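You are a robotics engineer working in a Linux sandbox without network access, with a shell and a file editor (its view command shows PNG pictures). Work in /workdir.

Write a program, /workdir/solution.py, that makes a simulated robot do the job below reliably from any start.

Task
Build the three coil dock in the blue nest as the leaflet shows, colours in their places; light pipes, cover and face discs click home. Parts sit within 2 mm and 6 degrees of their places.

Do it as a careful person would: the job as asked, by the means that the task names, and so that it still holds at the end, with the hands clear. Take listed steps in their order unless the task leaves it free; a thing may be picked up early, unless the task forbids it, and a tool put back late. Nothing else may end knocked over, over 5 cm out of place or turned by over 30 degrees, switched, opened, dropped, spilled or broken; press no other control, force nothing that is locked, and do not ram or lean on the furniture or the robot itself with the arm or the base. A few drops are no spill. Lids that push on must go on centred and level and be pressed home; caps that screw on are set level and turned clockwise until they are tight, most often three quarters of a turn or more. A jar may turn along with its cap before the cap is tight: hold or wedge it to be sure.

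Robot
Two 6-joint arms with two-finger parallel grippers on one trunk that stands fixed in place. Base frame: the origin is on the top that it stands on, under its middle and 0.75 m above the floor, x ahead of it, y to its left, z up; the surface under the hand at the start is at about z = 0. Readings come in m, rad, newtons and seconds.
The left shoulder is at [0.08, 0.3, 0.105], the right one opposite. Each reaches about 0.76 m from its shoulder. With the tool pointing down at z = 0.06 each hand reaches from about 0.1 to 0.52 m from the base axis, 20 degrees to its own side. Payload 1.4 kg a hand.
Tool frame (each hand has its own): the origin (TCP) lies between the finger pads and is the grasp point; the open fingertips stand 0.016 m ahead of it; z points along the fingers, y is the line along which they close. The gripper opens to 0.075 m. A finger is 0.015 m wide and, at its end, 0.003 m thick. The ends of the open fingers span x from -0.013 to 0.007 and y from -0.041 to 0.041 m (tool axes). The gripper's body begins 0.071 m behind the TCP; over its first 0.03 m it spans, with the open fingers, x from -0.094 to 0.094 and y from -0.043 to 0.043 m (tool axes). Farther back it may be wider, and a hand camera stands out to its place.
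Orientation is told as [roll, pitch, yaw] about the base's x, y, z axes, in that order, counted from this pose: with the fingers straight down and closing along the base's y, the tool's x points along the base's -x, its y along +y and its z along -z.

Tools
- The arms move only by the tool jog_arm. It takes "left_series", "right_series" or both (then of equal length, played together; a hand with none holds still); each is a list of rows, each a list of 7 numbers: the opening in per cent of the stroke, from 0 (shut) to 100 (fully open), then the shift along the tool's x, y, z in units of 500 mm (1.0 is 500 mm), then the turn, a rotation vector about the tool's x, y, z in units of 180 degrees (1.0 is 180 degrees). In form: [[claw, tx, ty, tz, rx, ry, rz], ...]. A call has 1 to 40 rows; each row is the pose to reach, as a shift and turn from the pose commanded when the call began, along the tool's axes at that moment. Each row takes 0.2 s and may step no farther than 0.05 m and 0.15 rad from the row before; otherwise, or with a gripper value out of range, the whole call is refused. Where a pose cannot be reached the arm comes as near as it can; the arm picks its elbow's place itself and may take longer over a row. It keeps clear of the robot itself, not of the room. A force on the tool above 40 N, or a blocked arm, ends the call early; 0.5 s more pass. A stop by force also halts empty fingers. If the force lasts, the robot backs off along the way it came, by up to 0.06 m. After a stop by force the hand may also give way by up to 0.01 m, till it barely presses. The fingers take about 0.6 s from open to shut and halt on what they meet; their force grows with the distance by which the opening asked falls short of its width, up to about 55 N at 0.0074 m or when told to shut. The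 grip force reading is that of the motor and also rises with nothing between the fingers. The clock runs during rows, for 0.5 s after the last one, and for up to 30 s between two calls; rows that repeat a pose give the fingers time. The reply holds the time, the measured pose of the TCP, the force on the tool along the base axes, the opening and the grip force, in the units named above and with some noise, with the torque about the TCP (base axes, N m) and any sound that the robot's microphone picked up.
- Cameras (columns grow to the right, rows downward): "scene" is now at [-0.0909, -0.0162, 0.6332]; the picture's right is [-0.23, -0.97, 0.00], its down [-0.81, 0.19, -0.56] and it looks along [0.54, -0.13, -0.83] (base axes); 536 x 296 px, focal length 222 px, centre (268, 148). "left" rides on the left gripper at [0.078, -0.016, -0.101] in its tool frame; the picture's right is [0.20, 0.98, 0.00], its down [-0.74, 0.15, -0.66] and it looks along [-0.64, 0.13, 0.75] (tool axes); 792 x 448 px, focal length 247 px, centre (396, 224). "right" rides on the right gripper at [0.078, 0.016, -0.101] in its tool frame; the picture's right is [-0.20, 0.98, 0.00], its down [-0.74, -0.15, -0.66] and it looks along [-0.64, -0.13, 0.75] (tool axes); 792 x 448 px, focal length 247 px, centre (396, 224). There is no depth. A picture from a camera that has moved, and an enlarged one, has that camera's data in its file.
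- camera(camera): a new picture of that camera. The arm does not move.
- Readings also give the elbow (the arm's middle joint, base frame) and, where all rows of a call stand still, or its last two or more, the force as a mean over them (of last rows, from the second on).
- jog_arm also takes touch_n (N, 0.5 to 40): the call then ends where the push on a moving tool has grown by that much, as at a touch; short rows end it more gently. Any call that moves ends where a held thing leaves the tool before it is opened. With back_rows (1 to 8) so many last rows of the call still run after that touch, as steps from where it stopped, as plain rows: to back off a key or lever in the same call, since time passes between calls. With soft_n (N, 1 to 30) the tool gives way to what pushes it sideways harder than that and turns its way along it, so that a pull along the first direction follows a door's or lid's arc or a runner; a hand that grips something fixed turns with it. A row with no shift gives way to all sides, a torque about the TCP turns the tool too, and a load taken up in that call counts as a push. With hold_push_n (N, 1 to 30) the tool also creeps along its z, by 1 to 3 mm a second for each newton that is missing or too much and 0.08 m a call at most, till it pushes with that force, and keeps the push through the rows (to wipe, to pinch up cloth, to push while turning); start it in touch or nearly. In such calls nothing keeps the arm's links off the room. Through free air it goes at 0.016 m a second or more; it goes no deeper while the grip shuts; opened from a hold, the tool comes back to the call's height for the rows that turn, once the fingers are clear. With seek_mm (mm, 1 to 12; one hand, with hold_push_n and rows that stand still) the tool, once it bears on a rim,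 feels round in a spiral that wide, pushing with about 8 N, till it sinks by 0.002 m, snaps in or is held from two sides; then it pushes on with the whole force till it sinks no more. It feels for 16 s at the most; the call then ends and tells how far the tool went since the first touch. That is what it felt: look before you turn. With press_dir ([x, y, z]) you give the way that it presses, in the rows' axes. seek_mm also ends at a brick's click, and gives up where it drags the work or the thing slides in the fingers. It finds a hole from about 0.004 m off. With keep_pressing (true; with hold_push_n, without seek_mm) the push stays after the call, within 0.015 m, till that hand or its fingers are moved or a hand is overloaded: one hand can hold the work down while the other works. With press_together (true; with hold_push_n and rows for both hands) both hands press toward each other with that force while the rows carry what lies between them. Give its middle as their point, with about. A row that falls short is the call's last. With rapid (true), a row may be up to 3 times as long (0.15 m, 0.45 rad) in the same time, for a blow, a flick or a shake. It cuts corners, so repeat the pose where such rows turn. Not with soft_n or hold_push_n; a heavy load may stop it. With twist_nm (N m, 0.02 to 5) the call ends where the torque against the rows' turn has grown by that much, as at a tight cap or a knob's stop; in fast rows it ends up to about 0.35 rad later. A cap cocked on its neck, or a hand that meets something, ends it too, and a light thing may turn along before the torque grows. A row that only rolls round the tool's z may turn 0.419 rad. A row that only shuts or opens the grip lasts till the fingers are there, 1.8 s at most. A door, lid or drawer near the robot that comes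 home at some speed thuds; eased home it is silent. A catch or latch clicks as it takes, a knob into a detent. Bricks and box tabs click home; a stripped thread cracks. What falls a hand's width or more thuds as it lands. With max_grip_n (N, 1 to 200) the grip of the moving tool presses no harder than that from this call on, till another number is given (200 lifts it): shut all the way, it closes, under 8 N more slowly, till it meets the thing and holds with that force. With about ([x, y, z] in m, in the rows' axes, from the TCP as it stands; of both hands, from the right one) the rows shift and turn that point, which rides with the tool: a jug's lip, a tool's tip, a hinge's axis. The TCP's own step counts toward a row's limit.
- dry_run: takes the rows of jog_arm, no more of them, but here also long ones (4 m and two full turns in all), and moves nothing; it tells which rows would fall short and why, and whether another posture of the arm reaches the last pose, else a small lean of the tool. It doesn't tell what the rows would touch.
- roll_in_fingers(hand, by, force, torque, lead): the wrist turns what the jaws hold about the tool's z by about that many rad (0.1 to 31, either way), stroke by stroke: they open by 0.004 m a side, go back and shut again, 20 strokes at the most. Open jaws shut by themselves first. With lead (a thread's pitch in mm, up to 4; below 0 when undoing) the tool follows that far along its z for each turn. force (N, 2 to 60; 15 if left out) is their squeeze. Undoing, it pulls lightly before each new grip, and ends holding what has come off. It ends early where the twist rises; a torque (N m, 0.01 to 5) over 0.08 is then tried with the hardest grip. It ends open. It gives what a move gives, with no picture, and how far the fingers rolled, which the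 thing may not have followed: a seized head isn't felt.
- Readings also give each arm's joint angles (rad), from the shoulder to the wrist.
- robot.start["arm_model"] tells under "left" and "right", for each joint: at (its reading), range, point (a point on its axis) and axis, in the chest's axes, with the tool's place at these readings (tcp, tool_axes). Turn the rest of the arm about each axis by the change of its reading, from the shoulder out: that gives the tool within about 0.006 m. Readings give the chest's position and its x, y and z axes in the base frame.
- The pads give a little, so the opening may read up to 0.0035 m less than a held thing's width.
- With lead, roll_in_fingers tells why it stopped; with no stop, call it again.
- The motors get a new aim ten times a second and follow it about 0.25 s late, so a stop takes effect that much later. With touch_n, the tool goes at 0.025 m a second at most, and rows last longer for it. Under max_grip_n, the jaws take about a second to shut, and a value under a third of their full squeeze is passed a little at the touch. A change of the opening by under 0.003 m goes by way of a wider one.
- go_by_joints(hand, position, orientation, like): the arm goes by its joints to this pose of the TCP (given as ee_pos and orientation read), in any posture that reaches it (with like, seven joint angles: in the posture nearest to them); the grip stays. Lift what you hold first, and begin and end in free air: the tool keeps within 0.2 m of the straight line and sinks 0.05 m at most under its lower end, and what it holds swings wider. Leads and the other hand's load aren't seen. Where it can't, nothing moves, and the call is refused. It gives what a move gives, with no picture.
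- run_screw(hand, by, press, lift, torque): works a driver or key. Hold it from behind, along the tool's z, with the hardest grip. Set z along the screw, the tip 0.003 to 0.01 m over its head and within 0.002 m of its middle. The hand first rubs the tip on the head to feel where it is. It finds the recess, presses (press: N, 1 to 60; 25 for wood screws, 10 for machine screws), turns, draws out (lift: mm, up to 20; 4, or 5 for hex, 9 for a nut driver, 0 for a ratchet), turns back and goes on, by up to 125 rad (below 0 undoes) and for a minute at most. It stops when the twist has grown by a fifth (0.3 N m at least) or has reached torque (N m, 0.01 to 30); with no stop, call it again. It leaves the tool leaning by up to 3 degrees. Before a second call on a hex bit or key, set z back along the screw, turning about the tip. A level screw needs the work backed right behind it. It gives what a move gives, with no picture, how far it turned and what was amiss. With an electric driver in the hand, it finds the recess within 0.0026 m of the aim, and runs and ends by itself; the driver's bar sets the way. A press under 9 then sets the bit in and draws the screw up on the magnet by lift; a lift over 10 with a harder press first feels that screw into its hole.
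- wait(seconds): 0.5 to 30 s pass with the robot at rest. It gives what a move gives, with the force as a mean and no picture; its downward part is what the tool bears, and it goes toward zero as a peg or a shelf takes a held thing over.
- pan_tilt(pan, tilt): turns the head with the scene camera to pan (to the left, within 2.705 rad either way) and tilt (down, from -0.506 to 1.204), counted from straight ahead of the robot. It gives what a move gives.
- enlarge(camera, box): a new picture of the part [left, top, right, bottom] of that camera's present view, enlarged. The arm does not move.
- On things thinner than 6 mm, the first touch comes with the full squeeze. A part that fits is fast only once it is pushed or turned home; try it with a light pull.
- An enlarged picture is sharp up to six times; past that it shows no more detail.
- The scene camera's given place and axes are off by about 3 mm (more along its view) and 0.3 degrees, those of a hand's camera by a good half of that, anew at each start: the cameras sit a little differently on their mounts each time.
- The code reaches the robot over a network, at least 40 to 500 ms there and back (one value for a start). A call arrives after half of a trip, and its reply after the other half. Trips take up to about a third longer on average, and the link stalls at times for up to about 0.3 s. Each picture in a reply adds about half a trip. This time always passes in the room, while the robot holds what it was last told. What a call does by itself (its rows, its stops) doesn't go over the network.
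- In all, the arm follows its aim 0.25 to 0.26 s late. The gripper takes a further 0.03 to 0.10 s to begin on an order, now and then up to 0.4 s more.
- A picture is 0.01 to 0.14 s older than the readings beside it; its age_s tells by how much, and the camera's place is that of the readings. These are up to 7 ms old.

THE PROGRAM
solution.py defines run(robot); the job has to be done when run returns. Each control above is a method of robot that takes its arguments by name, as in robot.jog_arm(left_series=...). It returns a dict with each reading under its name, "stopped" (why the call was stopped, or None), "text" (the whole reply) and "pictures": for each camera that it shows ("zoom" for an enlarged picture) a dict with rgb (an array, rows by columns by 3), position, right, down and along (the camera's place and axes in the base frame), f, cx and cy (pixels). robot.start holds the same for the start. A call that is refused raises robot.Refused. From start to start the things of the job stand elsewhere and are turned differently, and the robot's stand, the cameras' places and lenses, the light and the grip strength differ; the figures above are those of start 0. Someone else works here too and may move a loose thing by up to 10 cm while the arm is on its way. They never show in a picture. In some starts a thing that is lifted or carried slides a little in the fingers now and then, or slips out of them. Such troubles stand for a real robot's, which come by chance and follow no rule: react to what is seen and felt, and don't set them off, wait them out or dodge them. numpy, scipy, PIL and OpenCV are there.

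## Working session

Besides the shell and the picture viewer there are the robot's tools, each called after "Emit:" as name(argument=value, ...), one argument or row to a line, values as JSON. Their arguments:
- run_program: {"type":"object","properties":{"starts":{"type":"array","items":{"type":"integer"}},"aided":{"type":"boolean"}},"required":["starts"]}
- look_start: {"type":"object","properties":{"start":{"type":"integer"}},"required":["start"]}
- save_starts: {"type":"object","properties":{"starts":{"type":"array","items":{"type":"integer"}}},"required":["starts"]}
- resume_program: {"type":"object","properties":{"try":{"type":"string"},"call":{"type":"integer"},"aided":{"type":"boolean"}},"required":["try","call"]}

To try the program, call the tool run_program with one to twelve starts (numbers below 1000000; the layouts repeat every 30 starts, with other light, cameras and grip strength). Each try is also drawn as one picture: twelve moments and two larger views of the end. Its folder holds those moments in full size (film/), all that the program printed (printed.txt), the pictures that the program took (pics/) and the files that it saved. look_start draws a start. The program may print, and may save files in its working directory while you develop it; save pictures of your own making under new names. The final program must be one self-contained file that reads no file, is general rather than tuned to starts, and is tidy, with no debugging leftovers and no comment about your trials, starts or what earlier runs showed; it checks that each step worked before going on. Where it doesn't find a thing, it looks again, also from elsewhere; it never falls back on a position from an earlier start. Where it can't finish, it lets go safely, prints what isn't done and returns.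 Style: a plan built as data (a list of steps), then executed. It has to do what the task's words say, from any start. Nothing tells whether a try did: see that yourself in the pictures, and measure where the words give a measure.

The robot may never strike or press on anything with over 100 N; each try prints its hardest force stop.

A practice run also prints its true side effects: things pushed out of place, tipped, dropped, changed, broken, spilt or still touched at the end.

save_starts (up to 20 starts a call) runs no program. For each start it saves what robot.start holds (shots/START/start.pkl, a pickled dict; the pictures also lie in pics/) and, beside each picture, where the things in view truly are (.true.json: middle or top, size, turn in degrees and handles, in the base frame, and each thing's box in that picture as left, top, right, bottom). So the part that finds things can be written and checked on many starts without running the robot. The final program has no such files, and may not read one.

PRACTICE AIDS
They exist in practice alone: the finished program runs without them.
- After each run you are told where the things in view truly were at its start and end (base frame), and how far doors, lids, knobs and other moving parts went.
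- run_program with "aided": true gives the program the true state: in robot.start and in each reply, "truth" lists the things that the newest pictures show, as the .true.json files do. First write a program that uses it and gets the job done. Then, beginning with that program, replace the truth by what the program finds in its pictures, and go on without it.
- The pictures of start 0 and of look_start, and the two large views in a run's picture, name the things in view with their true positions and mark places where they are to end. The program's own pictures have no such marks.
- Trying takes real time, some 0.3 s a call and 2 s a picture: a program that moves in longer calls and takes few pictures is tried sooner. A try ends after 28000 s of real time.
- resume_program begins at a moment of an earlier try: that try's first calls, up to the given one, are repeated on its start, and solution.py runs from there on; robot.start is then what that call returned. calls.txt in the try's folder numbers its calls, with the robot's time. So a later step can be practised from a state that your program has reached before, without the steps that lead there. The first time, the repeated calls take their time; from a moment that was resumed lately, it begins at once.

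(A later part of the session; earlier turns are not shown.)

```bash
cd /workdir && cat src/50_robot.py src/60_room.py
```

```text
# ---------------------------------------------------------------- the robot

STROKE = 0.075
JOINT_STIFFNESS = np.array([190.0, 260.0, 215.0, 20.0, 20.0, 10.0])
JOINT_FRICTION = np.array([4.0, 3.5, 5.0, 6.5, 4.0, 6.0]) * 1e-3
JOINT_ERROR = np.array([17.0, 17.0, 17.0, 28.0, 33.0, 35.0]) * 1e-3
POSTURE_ERROR = np.array([3.0, 3.5, 3.0, 3.5, 3.5, 3.5]) * 1e-3
SHOULDER_SAG, COLUMN_PLAY = 0.014, 0.002


class Link:
    """Calls the robot, keeps its newest readings, and counts the parts that it has heard click home."""

    def __init__(self, robot):
        self.robot, self.reading, self.calls, self.clicks = robot, robot.start, 0, 0

    def call(self, control, **arguments):
        try:
            reply = getattr(self.robot, control)(**arguments)
        except self.robot.Refused as refusal:
            raise Trouble(f"{control} was refused: {refusal}") from refusal
        self.calls += 1
        if "left_ee_pos" in reply:
            self.reading = reply
        for line in reply["text"].splitlines():
            if line.startswith("heard"):
                self.clicks += line.count("snap") - line.count("pop")
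        return reply


class Eye:
    """A camera. Its pose is known up to errors that the belief estimates."""

    def __init__(self, link, name):
        self.link, self.name = link, name
        self.lens = Picture(link.reading["pictures"][name])

    def enlarge(self, middle, zoom):
        half = self.lens.size / zoom / 2
        middle = np.clip(middle, half, self.lens.size - half)
        box = np.rint(np.r_[middle - half, middle + half]).astype(int).tolist()
        return Picture(self.link.call("enlarge", camera=self.name, box=box)["pictures"]["zoom"])

    def picture(self, points=None):
        """The whole view, or the sharpest picture that shows the points."""
        if points is not None:
            pixels = np.clip(self.lens.project(apply(inverse(self.camera), points)), 0, self.lens.size)
            zoom = min(6.0, *(self.lens.size / (np.ptp(pixels, axis=0) + 4)))
            if zoom > 1.1:
                return self.enlarge((pixels.min(0) + pixels.max(0)) / 2, zoom)
        return Picture(self.link.call("camera", camera=self.name)["pictures"][self.name])

    def tiles(self, points):
        """Enlarged pictures that together show all the points in view."""
        zoom = int(np.ceil(650 / self.lens.f))
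        pixels = self.lens.project(apply(inverse(self.camera), points))
        cells = np.unique((pixels[self.lens.inside(pixels)] * zoom / self.lens.size).astype(int), axis=0)
        return [self.enlarge((cell + 0.5) * self.lens.size / zoom, 0.95 * zoom) for cell in cells]


class Head(Eye):
    def __init__(self, link, belief):
        super().__init__(link, "scene")
        self.belief, self.error, self.told = belief, np.eye(4), self.lens.pose
        belief.renew(self, spread_of(0.4 * DEG, 0.4 * DEG, 4 * MM, 6 * MM))

    @property
    def camera(self):
        return self.told @ self.error

    def correct(self, step):
        self.error = moved(self.error, step)

    def pull(self, place):
        return -carry_steps(inverse(self.camera) @ place)

    def turn_to(self, pan, tilt):
        self.link.call("pan_tilt", pan=float(pan), tilt=float(tilt))
        self.told = self.picture().pose
        self.belief.loosen(self, spread_of(0.1 * DEG, 0.1 * DEG, 0.5 * MM, 0.5 * MM))


class Arm(Eye):
    """An arm and its hand's camera. Poses and joint angles are the true ones, as far as known."""

    def __init__(self, link, belief, hand):
        super().__init__(link, hand)
        self.belief, self.held, self.grip = belief, None, None
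        self.calibrated = self.oriented = self.short = self.slipped = False
        self.aim, self.aim_known = read_pose(link.reading, hand), False
        self.mount = inverse(self.aim) @ self.lens.pose
        self.opening = STROKE
        self.errors, self.play = np.zeros((2, 6)), 0.0
        self.errors[0, 1] = SHOULDER_SAG
        self.friction, self.bias = JOINT_FRICTION.copy(), np.zeros(6)
        belief.renew(self, np.diag(np.r_[JOINT_ERROR, POSTURE_ERROR] ** 2))

    def read(self, what):
        return self.link.reading[f"{self.name}_{what}"]

    @property
    def motors(self):
        angles = joints_for(self.name, read_pose(self.link.reading, self.name))
        return np.delete(self.read("joint angles"), 2) if angles is None else angles

    @property
    def offsets(self):
        return self.errors.sum(0) + np.r_[self.play, np.zeros(5)]

    @property
    def joints(self):
        return self.motors + self.offsets

    @property
    def tool(self):
        return forward(self.name, self.joints)

    @property
    def camera(self):
        return self.tool @ self.mount

    def correct(self, step):
        self.errors += step.reshape(2, 6)

    def pull(self, place):
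        """How the errors of this arm change the pose in which it sees something at that place."""
        _, axes, points = linkage(self.name, self.joints)
        back = place[:3, :3].T
        return -np.tile(np.vstack([back @ axes.T, back @ np.cross(axes, place[:3, 3] - points).T]), 2)

    def calibrate(self):
        """Finds how the camera sits on the hand from the outline of the open fingers."""
        self.set_opening(STROKE)
        guess = inverse(self.mount)
        carry = carry_steps(guess)
        spread = carry @ spread_of(0.17 * DEG, 0.17 * DEG, 1.7 * MM, 1.7 * MM) @ carry.T
        outline = finger_outline(self.read("gripper_width") / 2 / MM)
        fit = Fitter([self.enlarge(self.lens.centre, 2.2)], outline).refine(guess, spread, 2 * MM)
        if fit.support > 0.7:
            self.mount, self.calibrated = inverse(fit.pose), True
        return self.calibrated

    def send(self, aims, **options):
        """Commands poses in the frame of the readings, one row each."""
        for first in range(0, len(aims), 40):
            steps = [step_between(self.aim, aim) for aim in aims[first:first + 40]]
            rows = [[100 * self.opening / STROKE, *(step[3:] / 0.5), *(step[:3] / np.pi)]
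                    for step in steps]
            reply = self.link.call("jog_arm", **{self.name + "_series": np.array(rows).tolist()},
                                   **options)
            self.aim = aims[first + len(rows) - 1]
            self.short, self.slipped = "out of reach" in reply["text"], "left the tool" in reply["text"]
            if reply["stopped"] or self.short:
                self.aim, self.aim_known = read_pose(reply, self.name), False
                break
        return reply

    def set_opening(self, opening, **options):
        self.opening = min(opening, STROKE)
        return self.send([self.aim] * 2, **options)

    def closed_on(self, grip):
        off = self.read("gripper_width") / MM - 0.975 * grip.width + 0.5
        return abs(off) < 1.7 + 0.025 * grip.width and not self.slipped

    def renew_aim(self):
        """After a stop the commanded pose is unknown; in free air it can be set afresh."""
        if not self.aim_known:
            angles = Rotation.from_matrix(self.aim[:3, :3] @ TOOL_DOWN).as_euler("xyz")
            with suppress(Trouble):
                self.link.call("go_by_joints", hand=self.name, position=self.aim[:3, 3].tolist(),
                               orientation=angles.tolist())
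                self.aim_known = True

    def follow(self, path, push=0.0, free=True, **options):
        """Moves through joint angles, a row each, leading each joint by its friction.

        The last rows build up a push (newtons, downward) at the tool's point.
        """
        before, motors = self.joints, self.motors
        path = np.array(path)
        ways, aims, play = np.zeros(6), [], self.play
        for here, there in zip([before, *path], path):
            ways = np.where(np.abs(there - here) > 1e-4, np.sign(there - here), ways)
            ways[np.abs(there - before) < 4e-4] = 0
            play = -ways[0] * COLUMN_PLAY if ways[0] else play
            lead = self.bias + ways * self.friction
            aims.append(there - self.errors.sum(0) - np.r_[play, np.zeros(5)] + lead)
        tool, axes, points = linkage(self.name, path[-1])
        bend = -push * np.cross(axes, tool[:3, 3] - points)[:, 2] / JOINT_STIFFNESS
        aims += [aims[-1] + share * bend for share in ((0.4, 0.8, 1, 1, 1) if push else (0,))]
        reply = self.send([forward(self.name, np.clip(aim, JOINT_LOW, JOINT_HIGH)) for aim in aims],
                          **options)
        turned = self.motors - motors
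        self.play = np.clip(self.play - turned[0], -COLUMN_PLAY, COLUMN_PLAY)
        if ways[0] and abs(turned[0]) > 4 * COLUMN_PLAY:
            self.play = play
        self.drift(turned)
        if reply["stopped"]:
            raise Trouble(f"the {self.name} arm was stopped: {reply['stopped']}")
        if free and self.aim_known:
            miss = np.where((ways != 0) & (turned * ways > 1e-3), aims[-1] - self.motors - lead, 0)
            miss = miss.clip(-0.01, 0.01)
            self.bias += 0.2 * miss
            self.friction = np.clip(self.friction + 0.2 * ways * miss, 0.5 * JOINT_FRICTION,
                                    3 * JOINT_FRICTION)
        return reply

    def drift(self, turned):
        """The errors that go with the posture fade as the arm moves, and new ones come."""
        keep = np.exp(-np.linalg.norm(turned[1:]) / 0.6)
        fresh = POSTURE_ERROR ** 2 * (1 - keep ** 2) + 0.3e-3 ** 2
        fresh[0] += min(abs(turned[0]), 0.7 * COLUMN_PLAY) ** 2
        self.errors[1] *= keep
        self.belief.renew(self, np.diag(np.r_[np.zeros(6), fresh]),
                          [(self, np.diag(np.repeat([1, keep], 6)))])

    def line(self, goal, pace=8 * MM, **options):
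        """Takes the tool straight to a pose, at so much a row, slowing toward the end."""
        start = self.tool
        step = step_between(start, goal)
        rows = 1 + int(1.4 * max(np.linalg.norm(step[3:]) / pace, np.linalg.norm(step[:3]) / 0.06))
        shares = np.sin(np.pi / 2 * np.arange(1, rows + 2) / (rows + 1))
        path = [joints_for(self.name, moved(start, share * step)) for share in shares]
        if any(joints is None for joints in path):
            raise Trouble("a straight move is out of reach")
        return self.follow(path, **options)

    def travel(self, corners):
        """Goes through free air by way of joint angles, speeding up and slowing down gently."""
        corners = np.array([self.joints, *corners])
        lengths = np.abs(np.diff(corners, axis=0)) / (0.05, 0.05, 0.06, 0.08, 0.08, 0.1)
        along = np.r_[0, np.cumsum(np.linalg.norm(lengths, axis=1) + 1e-6)]
        rows = 3 + int(1.3 * along[-1])
        times = np.arange(1, rows + 1) / rows
        spots = along[-1] * (times - 0.3 * np.sin(WHOLE * times) / WHOLE)
        self.renew_aim()
        self.follow(np.array([np.interp(spots, along, angles) for angles in corners.T]).T)
        if self.short and np.abs(self.joints - corners[-1]).max() > 0.05:
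            raise Trouble(f"the {self.name} arm fell short on its way")
        self.renew_aim()

    def rise(self, height):
        """Lifts the tool, as far toward that height as the arm can."""
        for share in (1, 0.7, 0.4):
            goal = drawn_back(self.tool, share * height)
            joints = joints_for(self.name, goal)
            if joints is not None and (JOINT_LOW < joints).all() and (joints < JOINT_HIGH).all():
                self.line(goal, 5 * MM)
                return


# ---------------------------------------------------------------- keeping clear of things

SPARE, CLUTTER = 5 * MM, 28 * MM
UPRIGHT = np.radians([0, 8, -8, 15, -15, 22, -22])
PITCHES = np.r_[UPRIGHT, np.radians([30, -30, 35, 40, -38, 45, -45, -50, -55])]
PARKED = np.array([0.0, -0.7, 1.55, 0.6, np.pi / 2, 1.4])
PAD = np.array([(x, 0, z) for x in np.linspace(-10.5, 5, 32) for z in np.linspace(-6, 16.5, 46)])
FINGER_BALLS = np.array([(x, y, z, radius) for z, y, radius, xs in (
    (14.8, 1.5, 1.7, (-9, -5, -1, 3.5)), (10, 2, 2.4, (-10, -5.5, -1, 4)), (3, 2.5, 3.5, (-13, -5, 3)),
    (-6, 3, 4.5, (-19, -9, 2)), (-16, 4.5, 6, (-24, -12, 1)), (-30, 7.5, 9, (-32, -17, -2)),
    (-50, 12, 14, (-42, -24, -6))) for x in xs])
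BODY_BALLS = np.array([(x, y, -88, 24) for x in (-72, -44, -14) for y in (-34, 0, 34)]
                      + [(-44, 0, -125, 36), (-44, 0, -166, 40), (15, 0, -122, 14), (45, 0, -112, 18)])

# The robot keeps these balls of its left hand, whatever the opening, out of rods (ends, radius) round
# its own base, the other arm and the mast. For the right hand the rods are mirrored.
GUARDED = np.array([(x, side * y, z, radius) for side in (-1, 1) for x, y, z, radius in (
    (6, 42, -1, -1), (-20, 39, -9, 4), (-2, 52, -53, 9), (-48, 31, -60, 30), (-85, 53, -64, 7),
    (-69, 22, -102, 29), (-44, 21, -118, 38), (82, 20, -144, 16))]) * MM
GUARDS = np.array([(60, 228, 37, 60, 372, 37, 50), (60, -228, 37, 60, -372, 37, 72),
                   (80, -300, 105, -90, -300, 307, 76), (3, 0, 0, 3, 0, 35, 57),
                   (35, 0, 20, -75, 0, 300, 30)]) * MM

Carry = namedtuple("Carry", "cost thing arm grip grasp source target")


def cheapest(carries):
    return min(filter(None, carries), key=lambda carry: carry.cost, default=None)


def above(frame, height):
    return frame @ level(0, 0, height)


def hover_of(thing, grip):
    """How far above its grasp the hand first stops to look at a part."""
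    return (thing.kind.size[2] - grip.tips + 22) * MM


def grasp_pose(grip, yaw, pitch):
    """The tool's pose in a part's frame, leaning about the line along which the fingers close."""
    rotation = turn_y(-pitch) @ TOOL_DOWN
    pad = PAD @ rotation.T
    rise = grip.tips - pad[:, 2].min()
    touching = (pad[:, 2] + rise <= grip.top) & (pad[:, 2] + rise >= 0)
    return level(grip.x * MM, 0, 0, yaw) @ pose(rotation, np.r_[-pad[touching, 0].mean(), 0, rise] * MM)


def hand_balls(arm, opening):
    """Balls (x, y, z, radius) that fill the hand, in the tool's frame: the fingers come first."""
    finger = FINGER_BALLS * MM + (0, opening / 2, 0, 0)
    return np.vstack([finger, finger * (1, -1, 1, 1), BODY_BALLS * MM, np.r_[arm.mount[:3, 3], 15 * MM]])


def part_balls(kind, where):
    """Points on the underside and the top of a part."""
    length, width, height = np.array(kind.size) * MM
    xs, ys = np.linspace(-length, length, 3 + int(length / 0.012)), np.linspace(-width, width, 3)
    points = [(x, y, z) for x in xs for y in ys for z in (0, height)]
    return np.c_[apply(where, points), np.zeros(len(points))]


def placed_balls(where, balls):
    return np.c_[apply(where, balls[:, :3]), balls[:, 3]]


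def arm_balls(hand, joints):
    """The tool's pose, and balls that fill the upper arm (the first five), forearm and wrist."""
    tool, axes, points = linkage(hand, joints)
    shares = np.linspace(0, 1, 5)[:, None]
    middles = np.vstack([points[1] + shares * (points[2] - points[1]),
                         points[2] + shares[1:] * (points[3] - points[2]),
                         points[4] + 0.045 * SIDE[hand] * axes[4]])
    return tool, np.c_[middles, [0.042] * 4 + [0.06] + [0.045] * 4 + [0.04]]


def ball_gap(a, b):
    return (np.linalg.norm(a[:, None, :3] - b[:, :3], axis=2) - a[:, 3:] - b[:, 3]).min()


def guard_gap(arm, joints):
    """How far the hand is from where the robot would refuse to take it, for fear of meeting itself."""
    tool, _, points = linkage(arm.name, joints - arm.errors[0])
    rods = np.vstack([GUARDS * SIDE[arm.name] ** np.array([0, 1, 0, 0, 1, 0, 0]),
                      np.r_[points[1], points[2], 54 * MM]])
    offsets, spans = apply(tool, GUARDED[:, :3])[:, None] - rods[:, :3], rods[:, 3:6] - rods[:, :3]
    shares = ((offsets * spans).sum(2) / (spans ** 2).sum(1)).clip(0, 1)
    return (np.linalg.norm(offsets - shares[..., None] * spans, axis=2) - rods[:, 6] - GUARDED[:, 3:]).min()


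def robot_stand():
    s = Shape()
    s.drum(0, 0, 60, 0, 40)
    s.drum(0, 0, 25, 0, 700)
    for y in (-300, 300):
        s.drum(60, y, 42, 0, 90)
        s.box(15, 95, y - 102, y + 102, 0, 5)
    return s


class Room:
    """Plans grasps and ways that keep an arm, and what it holds, clear of everything else."""

    def __init__(self, arms, things):
        self.arms, self.things = arms, things
        self.fixtures, self.spurned = [(robot_stand(), np.eye(4))], []

    def fence(self, low, high):
        """Keeps the arms over the bench: there may be walls beside it and machines behind it."""
        s, (_, right), (far, left) = Shape(), low / MM, high / MM
        s.box(far - 20, 2000, -2000, 2000, 0, 2000)
        s.box(-2000, 2000, -2000, right - 70, 0, 2000)
        s.box(-2000, 2000, left + 70, 2000, 0, 2000)
        self.fixtures[1:] = [(s, np.eye(4))]

    def gaps(self, balls, ignore=(), ground=0.0):
        """How far each ball stays from the ground and from all that is known to lie on the bench."""
        gap = balls[:, 2] - ground
        lying = [(t.shape, t.pose) for t in self.things if not t.holder and t not in ignore]
        for shape, where in self.fixtures + lying:
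            local = apply(inverse(where), balls[:, :3])
            outside = np.maximum(shape.bounds[0] - local, local - shape.bounds[1]).max(1)
            near = outside < balls[:, 3] + 0.04
            if near.any():
                gap[near] = np.minimum(gap[near], shape.distances(local[near]))
        return gap - balls[:, 3]

    def body_gap(self, arm, path, carried, ignore=(), ground=0.0):
        """The least gap of the arm's links and of balls that its tool carries, along a path."""
        least, moving = np.inf, []
        for joints in path:
            tool, links = arm_balls(arm.name, joints)
            balls = placed_balls(tool, carried)
            least = min(least, ball_gap(balls, links[:5]) + 4 * MM, guard_gap(arm, joints) + 4 * MM)
            moving += [balls, links[3:]]
        moving = np.vstack(moving)
        for other in self.arms:
            if other is not arm:
                least = min(least, ball_gap(moving, arm_balls(other.name, PARKED)[1]))
        return min(least, self.gaps(moving, ignore, ground).min())

    @staticmethod
    def reach(arm, tool, margin=0.04):
        """Joint angles for a tool pose, if it is well within reach."""
        joints = joints_for(arm.name, tool)
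        if joints is None or joints[2] < FOREARM_BEND + 8 * margin:
            return None
        if np.linalg.norm(apply(tool, -WRIST_TO_TOOL)[:2] - column(arm.name)[:2]) < 0.05:
            return None
        motors = joints - arm.errors[0]
        return joints if (np.minimum(motors - JOINT_LOW, JOINT_HIGH - motors) > margin).all() else None

    def raised(self, arm, joints, height, outward):
        """The arm with its tool so much higher and farther out, leaning outward if it must. Or None."""
        tool, axes, _ = linkage(arm.name, joints)
        position = tool[:3, 3] + height * UP + outward * np.cross(axes[1], UP)
        for lean in np.arange(0, 0.9, 0.05):
            if (found := self.reach(arm, pose(turn(-lean * axes[1]) @ tool[:3, :3], position), 0.02)) is not None:
                return found
        return None

    def way(self, arm, goal):
        """Corners of a way to the goal's joint angles: up, over, and down. None if there is no way."""
        start, carried = arm.joints, hand_balls(arm, arm.opening)
        if arm.held:
            carried = np.vstack([hand_balls(arm, arm.read("gripper_width")),
                                 part_balls(arm.held.kind, arm.held.pose)])

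        def gap(a, b, ground=CLUTTER):
            count = 2 + int(np.abs(b - a).max() / 0.04)
            return self.body_gap(arm, np.linspace(a, b, count), carried, ground=ground)

        def lifts(joints):
            """Higher and higher postures near these joint angles that come no nearer to anything."""
            found, least = [joints], min(gap(joints, joints, 0) - 2 * MM, 10 * MM)
            for height in (0.02, 0.04, 0.07, 0.11):
                higher = (self.raised(arm, joints, height, slant * height) for slant in (0, 0.5, 1, 2, -0.5))
                found.append(next((up for up in higher if up is not None and gap(joints, up, 0) > least), found[-1]))
            return found

        ups, downs, random = lifts(start), lifts(goal), np.random.default_rng(0)
        for margin in (15 * MM, 7 * MM, 2 * MM):
            starts = [i for i, up in enumerate(ups) if gap(up, up) > margin]
            ends = [j for j, down in enumerate(downs) if gap(down, down) > margin]
            pairs = sorted(itertools.product(starts, ends), key=sum)
            for i, j in pairs:
                if gap(ups[i], downs[j]) > margin:
                    return [ups[i], downs[j], goal]
            for trial in range(150 if pairs else 0):
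                i, j = pairs[random.integers(len(pairs))]
                legs = [ups[i], *self.detour(arm, ups[i], downs[j], random, 0.3 + trial / 100), downs[j]]
                if all(leg is not None for leg in legs) and all(gap(a, b) > margin for a, b in zip(legs, legs[1:])):
                    return legs + [goal]
        return None

    def detour(self, arm, start, goal, random, boldness):
        """Two postures between start and goal, higher up, and mostly drawn in toward the arm's column."""
        outward, rise = random.uniform(-0.2, 0.08) * boldness, random.uniform(0, 0.1) * boldness
        for share in np.sort(random.uniform(-0.2, 1.2, 2).clip(0, 1)):
            joints = start + share * (goal - start)
            joints[5] = start[5] + random.uniform(-0.3, 1.3) * (goal[5] - start[5])
            yield self.raised(arm, joints, rise, outward)

    def lookout(self, arm, point):
        """A tool pose from which the hand's camera sees a point well, or None."""
        options = []
        for yaw, pitch, distance, aside in itertools.product(np.arange(0, WHOLE, 15 * DEG), np.arange(-0.4, 0.7, 0.2),
                                                             (0.27, 0.33, 0.4), (0, -0.6, 0.6)):
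            tool = pose(turn_z(yaw) @ turn_y(-pitch) @ TOOL_DOWN)
            ray = np.array([aside, -0.37, 1])
            tool[:3, 3] = point - apply(tool @ arm.mount, distance * ray / np.linalg.norm(ray))
            if (joints := self.reach(arm, tool, 0.08)) is not None:
                options.append((abs(pitch) + 4 * distance + abs(aside) + 0.4 * abs(joints[5]), joints))
        for _, joints in sorted(options, key=lambda option: option[0]):
            tool, links = arm_balls(arm.name, joints)
            if (not Balls(links[:9]).hides(point[None], apply(tool, arm.mount[:3, 3]))[0]
                    and self.body_gap(arm, [joints], hand_balls(arm, STROKE)) > 0.025):
                return tool
        return None

    def stance_cost(self, arm, thing, frame, grip, grasp, rise):
        """How awkward it is to have the hand at a part in that frame, and up to rise above it.

        A stance that was spurned, since something went wrong in it, costs more.
        """
        tools = [drawn_back(frame @ grasp, height) for height in (0, rise / 3, rise)]
        path = [self.reach(arm, tool, margin) for tool, margin in zip(tools, (0.04, 0.03, 0.015))]
        if any(joints is None for joints in path):
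            return np.inf
        fingers, body = np.split(hand_balls(arm, grip.width * MM + 2 * SPARE), [2 * len(FINGER_BALLS)])
        finger_gap = self.gaps(np.vstack([placed_balls(tool, fingers) for tool in tools]), [thing]).min()
        body_gap = min(self.body_gap(arm, path, body, [thing]),
                       (thing.shape.distances(apply(grasp, body[:, :3])) - body[:, 3]).min())
        if finger_gap < -0.5 * MM or body_gap < 4 * MM:
            return np.inf
        slack = np.minimum(path - JOINT_LOW, JOINT_HIGH - path).min()
        stretch = min(path[0][2], path[-1][2]) - FOREARM_BEND
        spurns = sum(np.abs(step_between(tools[0], tool) / (0.5, 0.5, 0.5, 0.03, 0.02, 0.07)).max() < 1
                     for tool in self.spurned)
        return (2 * np.exp(-finger_gap / (2 * MM)) + 2 * np.exp(-body_gap / (10 * MM)) + 2 * spurns ** 2
                + 0.5 * np.exp(-slack / 0.08) + 3 * np.exp(-stretch / 0.3) + 0.05 * abs(path[0][5]))

    def carry(self, thing, source, target, rise, pitches=UPRIGHT):
        """The handiest way for one arm to take a part from one frame to another, or None."""
        best = None
        for pitch, grip, arm in itertools.product(pitches, thing.kind.grips, self.arms):
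            base = 3 * thing.kind.grips.index(grip) + 2.5 * (pitch / 0.5) ** 2
            if best and base >= best.cost:
                continue
            yaws = np.radians(grip.yaws)
            grasps = [grasp_pose(grip, yaw, pitch) for yaw in yaws]
            takes = [self.stance_cost(arm, thing, source, grip, g, hover_of(thing, grip)) for g in grasps]
            if min(takes) == np.inf:
                continue
            puts = [self.stance_cost(arm, thing, target, grip, g, rise) for g in grasps]
            for i, j in itertools.product(range(len(yaws)), repeat=2):
                cost, period = base + takes[i] + puts[j], thing.kind.period
                alike = not period or abs(wrapped(yaws[j] - yaws[i], period)) < 0.01
                if alike and cost < (best.cost if best else np.inf):
                    best = Carry(cost, thing, arm, grip, grasps[i], source,
                                 target @ level(0, 0, 0, yaws[j] - yaws[i]))
        return best
```

```bash
cd /workdir && cat src/70_scene.py; cat hooks/log.py; cat dev.py; cat build.sh seg.sh
```

```text
# ---------------------------------------------------------------- finding and following the things

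BENCH_POINTS = lattice(np.arange(0, 0.73, 0.02), np.arange(-0.8, 0.81, 0.02), [0])
HEAD_VIEWS = (0.62, 0.98), (-0.62, 0.98)
HAND_VIEWS = np.vstack([lattice([0.13], (-0.42, 0.42), [0]),
                        lattice((0.2, 0.45), (0, -0.22, 0.22, -0.44, 0.44, -0.66, 0.66), [0])])
SURE, FAIR, LIKELY = 0.84, 0.76, 0.62
DOCK_HEIGHTS = 12, 24, 36
LOOKALIKES = [(level((middle + shift) * MM, 0, 0, yaw), yaw + abs(shift) / 4)
              for middle, yaw in ((0, 0), (4, np.pi)) for shift in (0, -74, 74)]
PUSHED = spread_of(1 * DEG, 6 * DEG, 8 * MM, 2 * MM)


def fit_noise(shape, view):
    """How far a fit may be off although it lies on the edges."""
    ray = view[:3, :3].T @ view[:3, 3]
    angle = 0.25 * MM / shape.span()
    noise = spread_of(angle + 0.05 * DEG, angle, 0.1 * MM, 0.1 * MM)
    noise[3:, 3:] += np.outer(ray, ray) * (0.6 * angle + 0.002) ** 2
    return noise


def first_doubt(kind, where, eye, astray):
    """How far a thing may be from where its colours put it; one that is astray may lean on others."""
    tilt, height = {FLOOR: (8, 7), LEAFLET: (1.5, 4), NEST: (0.1, 0.3)}.get(
        kind, (4, 4) if astray else (1.5, 5) if kind.shelf else (0.3, 0.4))
    yaw = 2.5 if kind.period == WHOLE else 12 if kind.period or kind is SINK else 0.1
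    spread = spread_of(tilt * DEG, yaw * DEG, (12 if kind is LEAFLET else 2.5) * MM, 0)
    spread[1, 1] = min(spread[1, 1], (3 * DEG) ** 2) if kind.long else spread[1, 1]
    ray = apply(inverse(where), eye)
    spread[3:, 3:] += np.outer(ray, ray) * (height * MM / ray[2]) ** 2
    return spread


class Scene:
    """Knows what lies where, and takes the cameras to where they can see it."""

    def __init__(self, robot):
        self.link, self.belief = Link(robot), Belief()
        self.head = Head(self.link, self.belief)
        self.arms = [Arm(self.link, self.belief, hand) for hand in HANDS]
        self.things, self.hints, self.bare, self.astray = [], [], None, set()
        self.room = Room(self.arms, self.things)
        self.wanted = Counter([NEST, LEAFLET] + [step.kind for step in PLAN])

    @property
    def dock(self):
        return self.all_of(NEST)[0]

    def all_of(self, kind):
        return [thing for thing in self.things if thing.kind is kind]

    def on_dock(self, place):
        return (np.abs(apply(inverse(self.dock.pose), place[:3, 3])[:2]) < (0.15, 0.045)).all()

    def missing(self):
        return self.wanted - Counter(thing.kind for thing in self.things)

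    def forget(self, thing):
        self.things.remove(thing)
        self.belief.forget(thing)

    def lose(self, thing):
        """A thing is not where it was thought to be: it is to be sought, round there first."""
        self.hints.append((1.0, thing.kind, thing.place[:3, 3] * (1, 1, 0)))
        self.astray.add(thing.kind)
        if thing.holder:
            thing.holder.held = None
        self.forget(thing)

    # ---- moving

    def go(self, arm, tool):
        """Takes an arm through free air to a pose; the other arm makes room first."""
        for other in self.arms:
            if other is not arm:
                self.park(other)
        joints = joints_for(arm.name, tool)
        way = None if joints is None else self.room.way(arm, joints)
        self.room.spurned.append(tool)
        if way is None:
            raise Trouble(f"the {arm.name} arm has no free way")
        arm.travel(way)
        self.room.spurned.pop()

    def park(self, arm):
        if np.abs(arm.joints - PARKED).max() > 0.1:
            way = self.room.way(arm, PARKED)
            if way is None:
                raise Trouble(f"the {arm.name} arm has no free way back")
            arm.travel(way)

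    def find_bearings(self, arm):
        """A first look at the nest tells the arm how far its readings are off."""
        if not arm.oriented:
            points = apply(self.dock.pose, lattice((0, -0.08, 0.08), [0], [0]))
            tool = next((tool for point in points if (tool := self.room.lookout(arm, point)) is not None), None)
            if tool is not None:
                self.go(arm, tool)
            if tool is None or not self.sight(arm, [arm.picture()], self.dock):
                raise Trouble(f"the {arm.name} hand does not see the nest")
            arm.oriented = True

    def watch(self, point):
        """Takes the nearer hand that can do so to where it sees a point. Gives that arm, or None."""
        for arm in sorted(self.arms, key=lambda arm: np.linalg.norm(column(arm.name) - point)):
            if (tool := self.room.lookout(arm, point)) is not None:
                self.find_bearings(arm)
                self.go(arm, tool)
                return arm
        return None

    # ---- looking

    def blinds(self, eye):
        """The parts of the robot that may stand in the eye's way, as (shape, pose) pairs."""
        balls, fingers = [], []
        for arm in self.arms:
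            links = arm_balls(arm.name, arm.joints)[1]
            balls += [links[:9] * (1, 1, 1, 0.8), np.r_[column(arm.name) / (1, 1, 2), 0.04]]
            if arm is eye:
                fingers = [(finger_solids(arm.read("gripper_width") / 2 / MM), arm.tool)]
            else:
                balls += [links[9:], placed_balls(arm.tool, hand_balls(arm, STROKE))]
        return [(Balls(np.vstack(balls)), np.eye(4))] + fingers

    def fitter(self, eye, pictures, thing):
        """A fitter that knows what may stand between the eye and the thing."""
        camera = eye.camera
        solids = [(t.shape, t.place) for t in self.things if t is not thing] + self.blinds(eye)
        points = apply(thing.place, np.vstack(thing.shape.edges)[::3, :3])
        blinds = [(shape, inverse(camera) @ where) for shape, where in solids if shape.hides(
            apply(inverse(where), points), apply(inverse(where), camera[:3, 3]), 8 * MM).any()]
        return Fitter(pictures, thing.shape, blinds)

    def expect(self, eye, thing):
        """Where the eye should see a thing, the errors that bear on that, and their spread."""
        view = inverse(eye.camera) @ thing.place
        terms = [(thing, np.eye(6))] + ([] if thing.holder else [(eye, eye.pull(thing.place))])
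        return view, terms, self.belief.spread_of(terms) + fit_noise(thing.shape, view)

    def sight(self, eye, pictures, thing, doubt=None, least=0.55):
        """Fits a thing where it is expected, or else within the doubt, and learns from the fit."""
        view, terms, spread = self.expect(eye, thing)
        fitter = self.fitter(eye, pictures, thing)
        fit = fitter.locate(view, spread)
        if doubt is not None and fit.support < 0.85:
            wider = fitter.locate(view, spread + doubt)
            if wider.support > max(fit.support + 0.1, 0.72) and wider.count >= 15:
                self.belief.loosen(thing, doubt)
                fit, spread = wider, spread + doubt
        if fit.support < least or fit.count < 15:
            return None
        self.belief.learn(terms, spread, fit)
        return fit

    def look(self, arm, thing, margin, doubt=None, least=0.55):
        """Fits a thing in a picture with so much room round it; failing that, in a wider one."""
        for room in (margin, 2 * margin + 5 * MM):
            picture = arm.picture(apply(thing.place, thing.shape.corners(room)))
            if fit := self.sight(arm, [picture], thing, doubt, least):
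                return fit
        return None

    def tell_ends(self, arm, thing):
        """A long part looks much the same end for end, or one post along: takes what fits best."""
        view, _, spread = self.expect(arm, thing)
        fitter = self.fitter(arm, [arm.picture()], thing)
        fits = [fitter.locate(view @ other, spread + PUSHED / 16) for other, _ in LOOKALIKES]
        if best := np.argmax([fit.count * (fit.support - 0.6) - handicap
                              for fit, (_, handicap) in zip(fits, LOOKALIKES)]):
            thing.pose = arm.camera @ fits[best].pose
            self.belief.renew(thing, PUSHED / 9)

    # ---- searching

    def vacant(self, eye, kind, where):
        """Whether a thing could lie there, with no known thing in its place or in front of it."""
        middle, camera = where[:3, 3] + kind.size[2] * MM * UP, eye.camera[:3, 3]
        for thing in self.things:
            spot, origin = apply(inverse(thing.place), [middle, camera])
            reach = np.maximum(np.array(thing.kind.size[:2]) + 4, 25) * MM
            beneath = thing.kind is not LEAFLET and (np.abs(spot[:2]) < reach).all()
            if thing.shape.hides(spot[None], origin, 3 * MM)[0] or beneath and thing.kind is not NEST:
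                return False
        return True

    def places(self, eye, chart, kind):
        """Where the colours suggest a thing; one that is astray may also lie on the bench or the dock."""
        heights = {kind.shelf} | ({0, *DOCK_HEIGHTS} if kind in self.astray else set())
        for height in heights:
            places = (where for where in chart.search(kind.looks, kind.period, height * MM)
                      if self.vacant(eye, kind, where) and (height not in DOCK_HEIGHTS or self.on_dock(where)))
            yield from itertools.islice(places, 3 if kind.long else 8)

    def try_out(self, eye, pictures, kind, where):
        """How well the outline of a thing of that kind fits near there, and how much of it shows."""
        thing = Thing(kind, where)
        self.belief.renew(thing, first_doubt(kind, where, eye.camera[:3, 3], kind in self.astray))
        view, _, spread = self.expect(eye, thing)
        self.belief.forget(thing)
        fit = self.fitter(eye, pictures, thing).locate(view, spread)
        shown = fit.count / len(kind.shape.samples(inverse(fit.pose)[:3, 3]))
        return fit.support - (0.2 if kind is LEAFLET else 0.4) * max(0.0, 0.85 - shown)

    def admit(self, eye, pictures, kind, where):
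        thing = Thing(kind, where)
        slide = np.diag([0, 0, 1, 1, 1, 0]) @ -eye.pull(where)
        self.belief.renew(thing, first_doubt(kind, where, eye.camera[:3, 3], kind in self.astray), [(eye, slide)])
        self.things.append(thing)
        if not self.sight(eye, pictures, thing, least=FAIR if kind.grips else LIKELY):
            self.forget(thing)

    def scan(self, eye, points):
        """Looks round the points for missing things, big ones first.

        What the head sees doubtfully, or at an unknown height, becomes a hint for the hands.
        """
        pictures = eye.tiles(points)
        if self.all_of(NEST):
            self.sight(eye, pictures, self.dock, least=0.7)
        chart = Chart(pictures, eye.camera)
        for kinds in ([NEST, LEAFLET], [FLOOR, BOARD, COVER], [kind for kind in self.wanted if not kind.long]):
            trials = [(self.try_out(eye, pictures, kind, where), kind, where)
                      for kind in filter(self.missing().get, kinds) for where in self.places(eye, chart, kind)]
            for merit, kind, where in sorted(trials, key=lambda trial: -trial[0]):
                if merit > LIKELY and self.missing()[kind] and self.vacant(eye, kind, where):
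                    if eye is self.head and kind.grips and (merit < SURE or kind in self.astray and not kind.long):
                        self.hints.append((merit, kind, where[:3, 3]))
                    elif merit > FAIR or not kind.grips:
                        self.admit(eye, pictures, kind, where)
        return chart

    def follow_hints(self, hints):
        visited = []
        for _, kind, point in hints:
            wanted = self.missing()[kind] if kind else self.missing()
            if wanted and all(np.linalg.norm(point - other) > 0.06 for other in visited):
                visited.append(point)
                if arm := self.watch(point):
                    self.scan(arm, BENCH_POINTS[np.linalg.norm(BENCH_POINTS - point, axis=1) < 0.19])

    def survey(self):
        """Seeks what is missing: round where it was lost, with the head, and with the hands again."""
        hints, self.hints = self.hints[::-1], []
        self.follow_hints(hints)
        if not self.missing():
            return
        for arm in self.arms:
            self.park(arm)
        self.bare, nudge = False, np.random.default_rng(self.link.calls).uniform(-0.04, 0.04, 2)
        for view in HEAD_VIEWS:
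            self.head.turn_to(*(view + nudge))
            self.bare = self.bare | self.scan(self.head, BENCH_POINTS).mask(Paint.BENCH)
        if not (self.all_of(NEST) and self.all_of(LEAFLET)):
            raise Trouble("the nest and its leaflet are not found")
        if len(self.room.fixtures) == 1:
            self.room.fence(*Chart.extent(self.bare))
        hints, self.hints = sorted(self.hints, key=lambda hint: -hint[0]), []
        self.follow_hints(hints + [(0, None, point) for point in HAND_VIEWS])

    def free_spots(self, kind, near):
        """Poses on bare bench with room for a part and the fingers, those near a point first."""
        length, width = np.array(kind.size[:2]) + 22
        footprint = lattice(np.linspace(-length, length, int(length / 4)), np.linspace(-width, width, 9), [4]) * MM
        yaws = np.arange(0, kind.period or 0.1, 30 * DEG)
        spots = lattice(np.arange(0.12, 0.5, 0.04), np.arange(-0.4, 0.41, 0.04), yaws)
        for x, y, yaw in spots[np.argsort(np.linalg.norm(spots[:, :2] - near[:2], axis=1), kind="stable")]:
            points = apply(level(x, y, 0, yaw), footprint)
            if (self.bare[Chart.cells(*points.T[:2])].mean() > 0.93
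                    and self.room.gaps(np.c_[points, np.zeros(len(points))]).min() > 0):
                yield level(x, y, 0, yaw)


# ======================= development hooks (not part of the final program)
import pickle, time, os, traceback, json
np.set_printoptions(precision=2, suppress=True, linewidth=220)
LOG = open("log.txt", "w", buffering=1); os.makedirs("ov", exist_ok=True); T0 = time.time()
class D: calls = 0; n = 0; B = None; last_truth = []; fits = []; scans = 0
def log(*a): print("[%d %.0fs]" % (D.calls, time.time() - T0), *a, file=LOG)
def fmt(s): return "r(%.1f %.1f %.1f) t(%.1f %.1f %.1f)" % (*(s[:3] / DEG), *(s[3:] / MM))
def raw(p): return dict(png=cv2.imencode(".jpg", p.rgb, [cv2.IMWRITE_JPEG_QUALITY, 97])[1], f=p.f, c=p.centre, pose=p.pose)
def wrap(cls):
    def deco(f):
        old = getattr(cls, f.__name__); setattr(cls, f.__name__, lambda *a, **k: f(old, *a, **k))
    return deco
def print(*a, _p=print, **k):
    if k: _p(*a, **k)
    else:
        _p(*a); log("PRINT", *a)
        if D.B is not None and str(a[0]).startswith("Trouble"): dump_state()
class SP(pickle.Pickler):
    def persistent_id(self, o):
        if o is D.B.link.robot: return ("robot", "")
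        if isinstance(o, Kind): return ("kind", o.name)
        if isinstance(o, Shape):
            for k in D.B.wanted:
                if o is k.shape: return ("shape", k.name)
        if isinstance(o, type) and globals().get(o.__name__) is o and o.__module__ == Kind.__module__: return ("cls", o.__name__)
        if isinstance(o, np.ndarray) and o.ndim == 3 and o.size > 1e5: return ("robot", "")
def dump_state():
    try:
        with open("state%d.pkl" % D.calls, "wb") as f: SP(f).dump(D.B)
    except Exception as e: log("dump failed", repr(e))
@wrap(Link)
def call(old, self, control, **k):
    r = old(self, control, **k); D.calls += 1
    if D.calls > 1400: raise SystemError("too long")
    if "truth" in r and r["truth"]: D.last_truth = r["truth"]["things"] if isinstance(r["truth"], dict) else r["truth"]
    extra = [l for l in r["text"].split("\n") if not l.startswith(("time_s", "left_", "right_", "chest", "head pan", "left joints", "right joints", "taken")) and "times; it has" not in l and "stops so far" not in l and l.strip()]
    if extra or r.get("stopped"): log("  !!", control, r.get("stopped"), extra)
    return r
def overlay(fitter, where):
    seen = list(fitter.seen(where)); p, rows = max(seen, key=lambda s: len(s[1])) if seen else (fitter.pictures[0], np.zeros((0, 12)))
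    im = (255 * (p.rgb / 255.) ** .7).astype("uint8").copy()
    for u, v in p.project(apply(where, rows[:, :3])):
        cv2.circle(im, (int((u - .5) * 16), int((v - .5) * 16)), 14, (255, 0, 0), -1, cv2.LINE_AA, 4)
    return im, p
@wrap(Fitter)
def locate(old, self, guess, spread):
    f = old(self, guess, spread); D.fits.append((self, guess, spread, f)); return f
@wrap(Scene)
def sight(old, self, eye, pictures, thing, *a, **k):
    D.fits = []; D.B = self; t = time.process_time(); r = old(self, eye, pictures, thing, *a, **k); D.n += 1
    F, g, sp, f = D.fits[-1] if r is None or r is D.fits[-1][3] else D.fits[0]
    log("  see#%d" % D.n, eye.name, thing.kind.name, "HELD" if thing.holder else "", "OK" if r else "FAIL", " ".join("%.2f" % x[3].support for x in D.fits), "n=%d" % f.count, fmt(f.step), "cpu %.1f" % (time.process_time() - t))
    im, p = overlay(F, f.pose); D.fits = []
    cv2.imwrite("ov/%03d.jpg" % D.n, im[..., ::-1], [cv2.IMWRITE_JPEG_QUALITY, 85])
    plain = lambda x: tuple(plain(y) for y in x) if isinstance(x, tuple) else [plain(y) for y in x] if isinstance(x, list) else x
    pickle.dump(dict(kind=thing.kind.name, held=bool(thing.holder), pics=[raw(p)], guess=g, spread=sp, pose=f.pose, support=f.support, eye=eye.name, camera=eye.camera,
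                     blinds=[(s.rows if isinstance(s, Balls) else plain(s.solids), w) for s, w in F.blinds], tool=inverse(eye.mount) if eye is not self.head else None), open("ov/%03d.pkl" % D.n, "wb"))
    return r
@wrap(Scene)
def try_out(old, self, eye, pictures, kind, where):
    m = old(self, eye, pictures, kind, where); D.fits = []
    if m > .55: log("  try", eye.name, kind.name, np.round(where[:2, 3], 3), "yaw %.0f" % (yaw_of(where) / DEG), "%.2f" % m)
    return m
@wrap(Eye)
def tiles(old, self, points):
    r = old(self, points); D.scans += 1; pickle.dump(dict(eye=self.name, camera=self.camera, pics=[raw(p) for p in r]), open("scan%d.pkl" % D.scans, "wb")); log("SCAN", D.scans, self.name, len(r)); return r
@wrap(Scene)
def survey(old, self):
    old(self); log("SURVEYED missing", [k.name for k in self.missing().elements()])
    D.vain = getattr(D, "vain", 0) + bool(self.missing())
    if D.vain > 2: raise SystemError("search in vain")
    if D.scans < 12: log("  things", [(t.kind.name[:7], *np.round(t.pose[:2, 3], 2).tolist()) for t in self.things])
@wrap(Arm)
def follow(old, self, path, push=0.0, free=True, **k):
    before = self.motors; r = old(self, path, push, free, **k)
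    goal = forward(self.name, path[-1]); e = self.tool[:3, 3] - goal[:3, 3]
    F = r.get(self.name + "_mean force", r[self.name + "_ft_force"])
    log("  move", self.name, "n=%d" % len(path), "push %g" % push if push else "", "at", np.round(self.tool[:3, 3] / MM, 1), "err", np.round(e / MM, 1), "dq", np.round((self.joints - path[-1]) * 1e3).astype(int), "F", np.round(F, 0), "w %.1f" % (self.read("gripper_width") / MM))
    return r
@wrap(Arm)
def set_opening(old, self, o, **k):
    r = old(self, o, **k); log("  grip", self.name, "%.1f -> %.1f" % (o / MM, self.read("gripper_width") / MM), "N", self.read("finger_force")); return r
@wrap(Builder)
def approach(old, self, c):
    t = c.source @ c.grasp; u = c.target @ c.grasp
    log("TAKE", c.thing.kind.name, c.thing.pose[:3, 3].round(3).tolist(), "tilt %.0f" % (angle_between(c.source[:3, 2], UP) / DEG), "to", c.target[:3, 3].round(3).tolist(), c.arm.name, "grip %d" % c.thing.kind.grips.index(c.grip), "cost %.1f" % c.cost, "pitch %.0f" % (np.arcsin(-c.grasp[2, 0]) / DEG), "yaw %.0f -> %.0f" % (yaw_of(t @ pose(TOOL_DOWN)) / DEG, yaw_of(u @ pose(TOOL_DOWN)) / DEG))
    return old(self, c)
@wrap(Builder)
def insert(old, self, step, c, nudge):
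    r = old(self, step, c, nudge); log("INSERT", step.kind.name, r, np.round(nudge[:2] / MM, 1) if nudge.any() else "", "clicks %d/%d" % (self.link.clicks, len(self.clicking)), fmt(step_between(twin(self.seat_of(step), c.thing.place, step.kind.period), c.thing.place))); return r
@wrap(Builder)
def check(old, self, arm, step, thing, *a):
    try: return old(self, arm, step, thing, *a)
    finally: log("CHECK", thing.kind.name, fmt(step_between(twin(self.seat_of(step), thing.pose, thing.kind.period), thing.pose)))
@wrap(Builder)
def press(old, self, step, x): log("PRESS", step.kind.name, step.x, x); return old(self, step, x)
@wrap(Builder)
def set_down(old, self, *a): log("SETDOWN"); return old(self, *a)
_run = run
def run(robot):
    try: _run(robot)
    except Exception: log(traceback.format_exc()); print("CRASH")
    log("END cpu %.0f" % time.process_time())
import glob,pickle,sys,time
for _f in sorted(glob.glob('/workdir/src/*.py')): exec(compile(open(_f).read(),_f,'exec'))
sys.path.insert(0,'/workdir')
from tile import tile
np.set_printoptions(precision=3,suppress=True,linewidth=200)
def overlay(fitter,where,gamma=0.7,only=None):
    out=[]
    seen={id(p):r for p,r in fitter.seen(where)}
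    for p in fitter.pictures:
        if only is not None and not only(p): continue
        im=(255*(p.rgb/255.)**gamma).astype('uint8').copy()
        if id(p) in seen:
            for u,v in p.project(apply(where,seen[id(p)][:,:3])):
                cv2.circle(im,(int((u-.5)*16),int((v-.5)*16)),14,(255,0,0),-1,cv2.LINE_AA,4)
        out.append(im)
    return out
def rectify(pics,where,x0,x1,y0,y1,z,ppm=5,gamma=0.7):
    X,Y=np.meshgrid(np.arange(x0,x1,1/ppm),np.arange(y1,y0,-1/ppm)); P=apply(where,np.stack([X,Y,X*0+z],-1)*MM)
    out=np.zeros(X.shape+(3,))
    for p in sorted(pics,key=lambda p:p.f):
        px=p.project(P); m=p.inside(px,1); out[m]=p.colours(px)[m]
    out=(255*(out/255)**gamma).astype('uint8')
    for x in range(int(np.ceil(x0/10))*10,int(x1),10):
        u=int((x-x0)*ppm); cv2.line(out,(u,0),(u,6),(255,255,0)); 
        if x%20==0: cv2.putText(out,str(x),(u-10,18),0,0.35,(255,255,0))
    for y in range(int(np.ceil(y0/10))*10,int(y1),10):
        v=int((y1-y)*ppm); cv2.line(out,(0,v),(6,v),(255,255,0)); cv2.putText(out,str(y),(8,v+4),0,0.35,(255,255,0))
    return out
def shape_fit(make,params,views,free,reach=(1.0,0.6,0.4,0.3,0.2,0.2,0.2),sig=2.0):
    """views: list of [pictures, where, blinds]; joint fit of poses and shape params"""
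    params=dict(params); p0=dict(params); n=len(free)
    for w in reach:
        A=np.eye(n)/sig**2; b=np.array([(p0[k]-params[k])/sig**2 for k in free]); keep=[]
        for v in views:
            pics,where,bl=v; sh=make(**params); F=Fitter(pics,sh,bl); eye=inverse(where)[:3,3]
            def allrows(s):
                s.hides=lambda pts,e,grow=0:np.zeros(len(pts),bool); s.edges=[e*np.r_[np.ones(12),0] for e in s.edges]; return s.samples(eye)
            base=allrows(make(**params)); D=[]
            for k in free:
                r=allrows(make(**{**params,k:params[k]+1e-6})); 
                if len(r)!=len(base): r=allrows(make(**{**params,k:params[k]-1e-6})); D.append((base[:,:3]-r[:,:3])/1e-6)
                else: D.append((r[:,:3]-base[:,:3])/1e-6)
            D=np.array(D); index={tuple(r):i for i,r in enumerate(base)}
            Hh=np.zeros((6+n,6+n)); g=np.zeros(6+n)
            for pic,rows,pull,miss,trust,sigma in F.matches(where,w*MM):
                i=[index[tuple(r)] for r in rows]
                J=np.c_[pull,np.einsum('knj,nj->nk',D[:,i],pull[:,3:])]; wt=trust/(sigma+.5)**2
                Hh+=(J*wt[:,None]).T@J; g+=J.T@(wt*miss)
            Hp=Hh[:6,:6]+np.linalg.inv(spread_of(.03,.03,.005,.005)); K=np.linalg.solve(Hp,np.c_[Hh[:6,6:],g[:6]])
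            A+=Hh[6:,6:]-Hh[6:,:6]@K[:,:n]; b+=g[6:]-Hh[6:,:6]@K[:,n]; keep.append(K)
        d=np.linalg.solve(A,b)
        for k,x in zip(free,d): params[k]+=x
        for v,K in zip(views,keep): v[1]=moved(v[1],K[:,n]-K[:,:n]@d)
    sd=np.sqrt(np.diag(np.linalg.inv(A)))
    print(' '.join('%s=%.2f(%.2f)'%(k,params[k],s) for k,s in zip(free,sd)))
    return params
def pics_of(s): return [Picture(s['full'])]+[Picture(z) for z in s['zoom']]
def unraw(d):
    T=d['pose']; return Picture(dict(rgb=cv2.imdecode(d['png'],1),f=d['f'],cx=d['c'][0],cy=d['c'][1],right=T[:3,0],down=T[:3,1],along=T[:3,2],position=T[:3,3]))
def save(im,name='a'): cv2.imwrite('/workdir/view/%s.png'%name,np.clip(im,0,255).astype('uint8')[...,::-1])
KINDS = {"dock floor": FLOOR, "green circuit board": BOARD, "small fan": FAN, "light pipe": PIPE, "finned heat sink": SINK, "ferrite disc": FERRITE, "blue rimmed coil": COILS[0], "yellow rimmed coil": COILS[1], "red rimmed coil": COILS[2], "white dock cover": COVER, "black face disc": FACES[0], "grey face disc": FACES[1], "pink face disc": FACES[2]}
def truth_things(T):
    out=[]
    for t in T:
        k=KINDS.get(t['name'])
        if k: out.append((k,level(*t["centre"][:2], t["centre"][2] - .016 if k is FLOOR else t["foot_top_z"][0], t["yaw"] * DEG),t['tilt']))
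    f=[w[:3,3] for k,w,_ in out if k is FERRITE]
    if len(f)==3: out.append((NEST,level(f[0][0]+.063,max(p[1] for p in f)+.235,0,-90*DEG),0))
    return out
def surveys():
    for f in sorted(glob.glob('/workdir/runs/*/survey.pkl')): yield f.split('/')[-2],pickle.load(open(f,'rb'))
def sightings(pattern='011*',kind=None):
    for f in sorted(glob.glob('/workdir/runs/%s/ov/*.pkl'%pattern)):
        d=pickle.load(open(f,'rb'))
        if kind and not d['kind'].endswith(kind): continue
        d['name']=f.split('/')[-3].replace('_start','_')+':'+f[-7:-4]; d['pictures']=[unraw(p) for p in d['pics']]; B=[]
        for b in d['blinds']:
            s=Shape()
            if isinstance(b[0],np.ndarray): s=Balls(b[0])
            else: s.solids=[Hull(h,[]) for h in b[0]]+[Drum(x[:2],*x[2:]) for x in b[1]] if len(b)==3 else [Hull(x[0],[Drum(*h) for h in x[1]]) if len(x)==2 else Drum(*x) for x in b[0]]
            B.append((s,b[-1]))
        d['blinds']=B; yield d
def state(name,call):
    kinds={k.name:k for k in [NEST,LEAFLET]+[s.kind for s in PLAN]}
    class U(pickle.Unpickler):
        def persistent_load(self,p): return None if p[0]=='robot' else kinds[p[1]] if p[0]=='kind' else kinds[p[1]].shape if p[0]=='shape' else globals()[p[1]]
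    return U(open('/workdir/runs/%s/state%d.pkl'%(name.replace('_','_start'),call),'rb')).load()
#!/bin/bash
# build.sh [hook ...]  -> solution.py
cd /workdir; cat src/*.py > solution.py; for h in "$@"; do cat hooks/$h.py >> solution.py; done; python -m py_compile solution.py && wc -l solution.py
#!/bin/bash
# seg.sh run_start from to
awk -v a=$2 -v b=$3 '{n=substr($1,2)+0} n>=a&&n<=b' /workdir/runs/${1/_/_start}/log.txt | grep -v "stops so far.*None\|None \['stops so far\|  try " | sed -E 's/^\[([0-9]+) [0-9]+s\] */\1 /; s/ cpu.*//; s/ dq \[[^]]*\]//; s/  +/ /g' | cut -c1-${4:-150}
```

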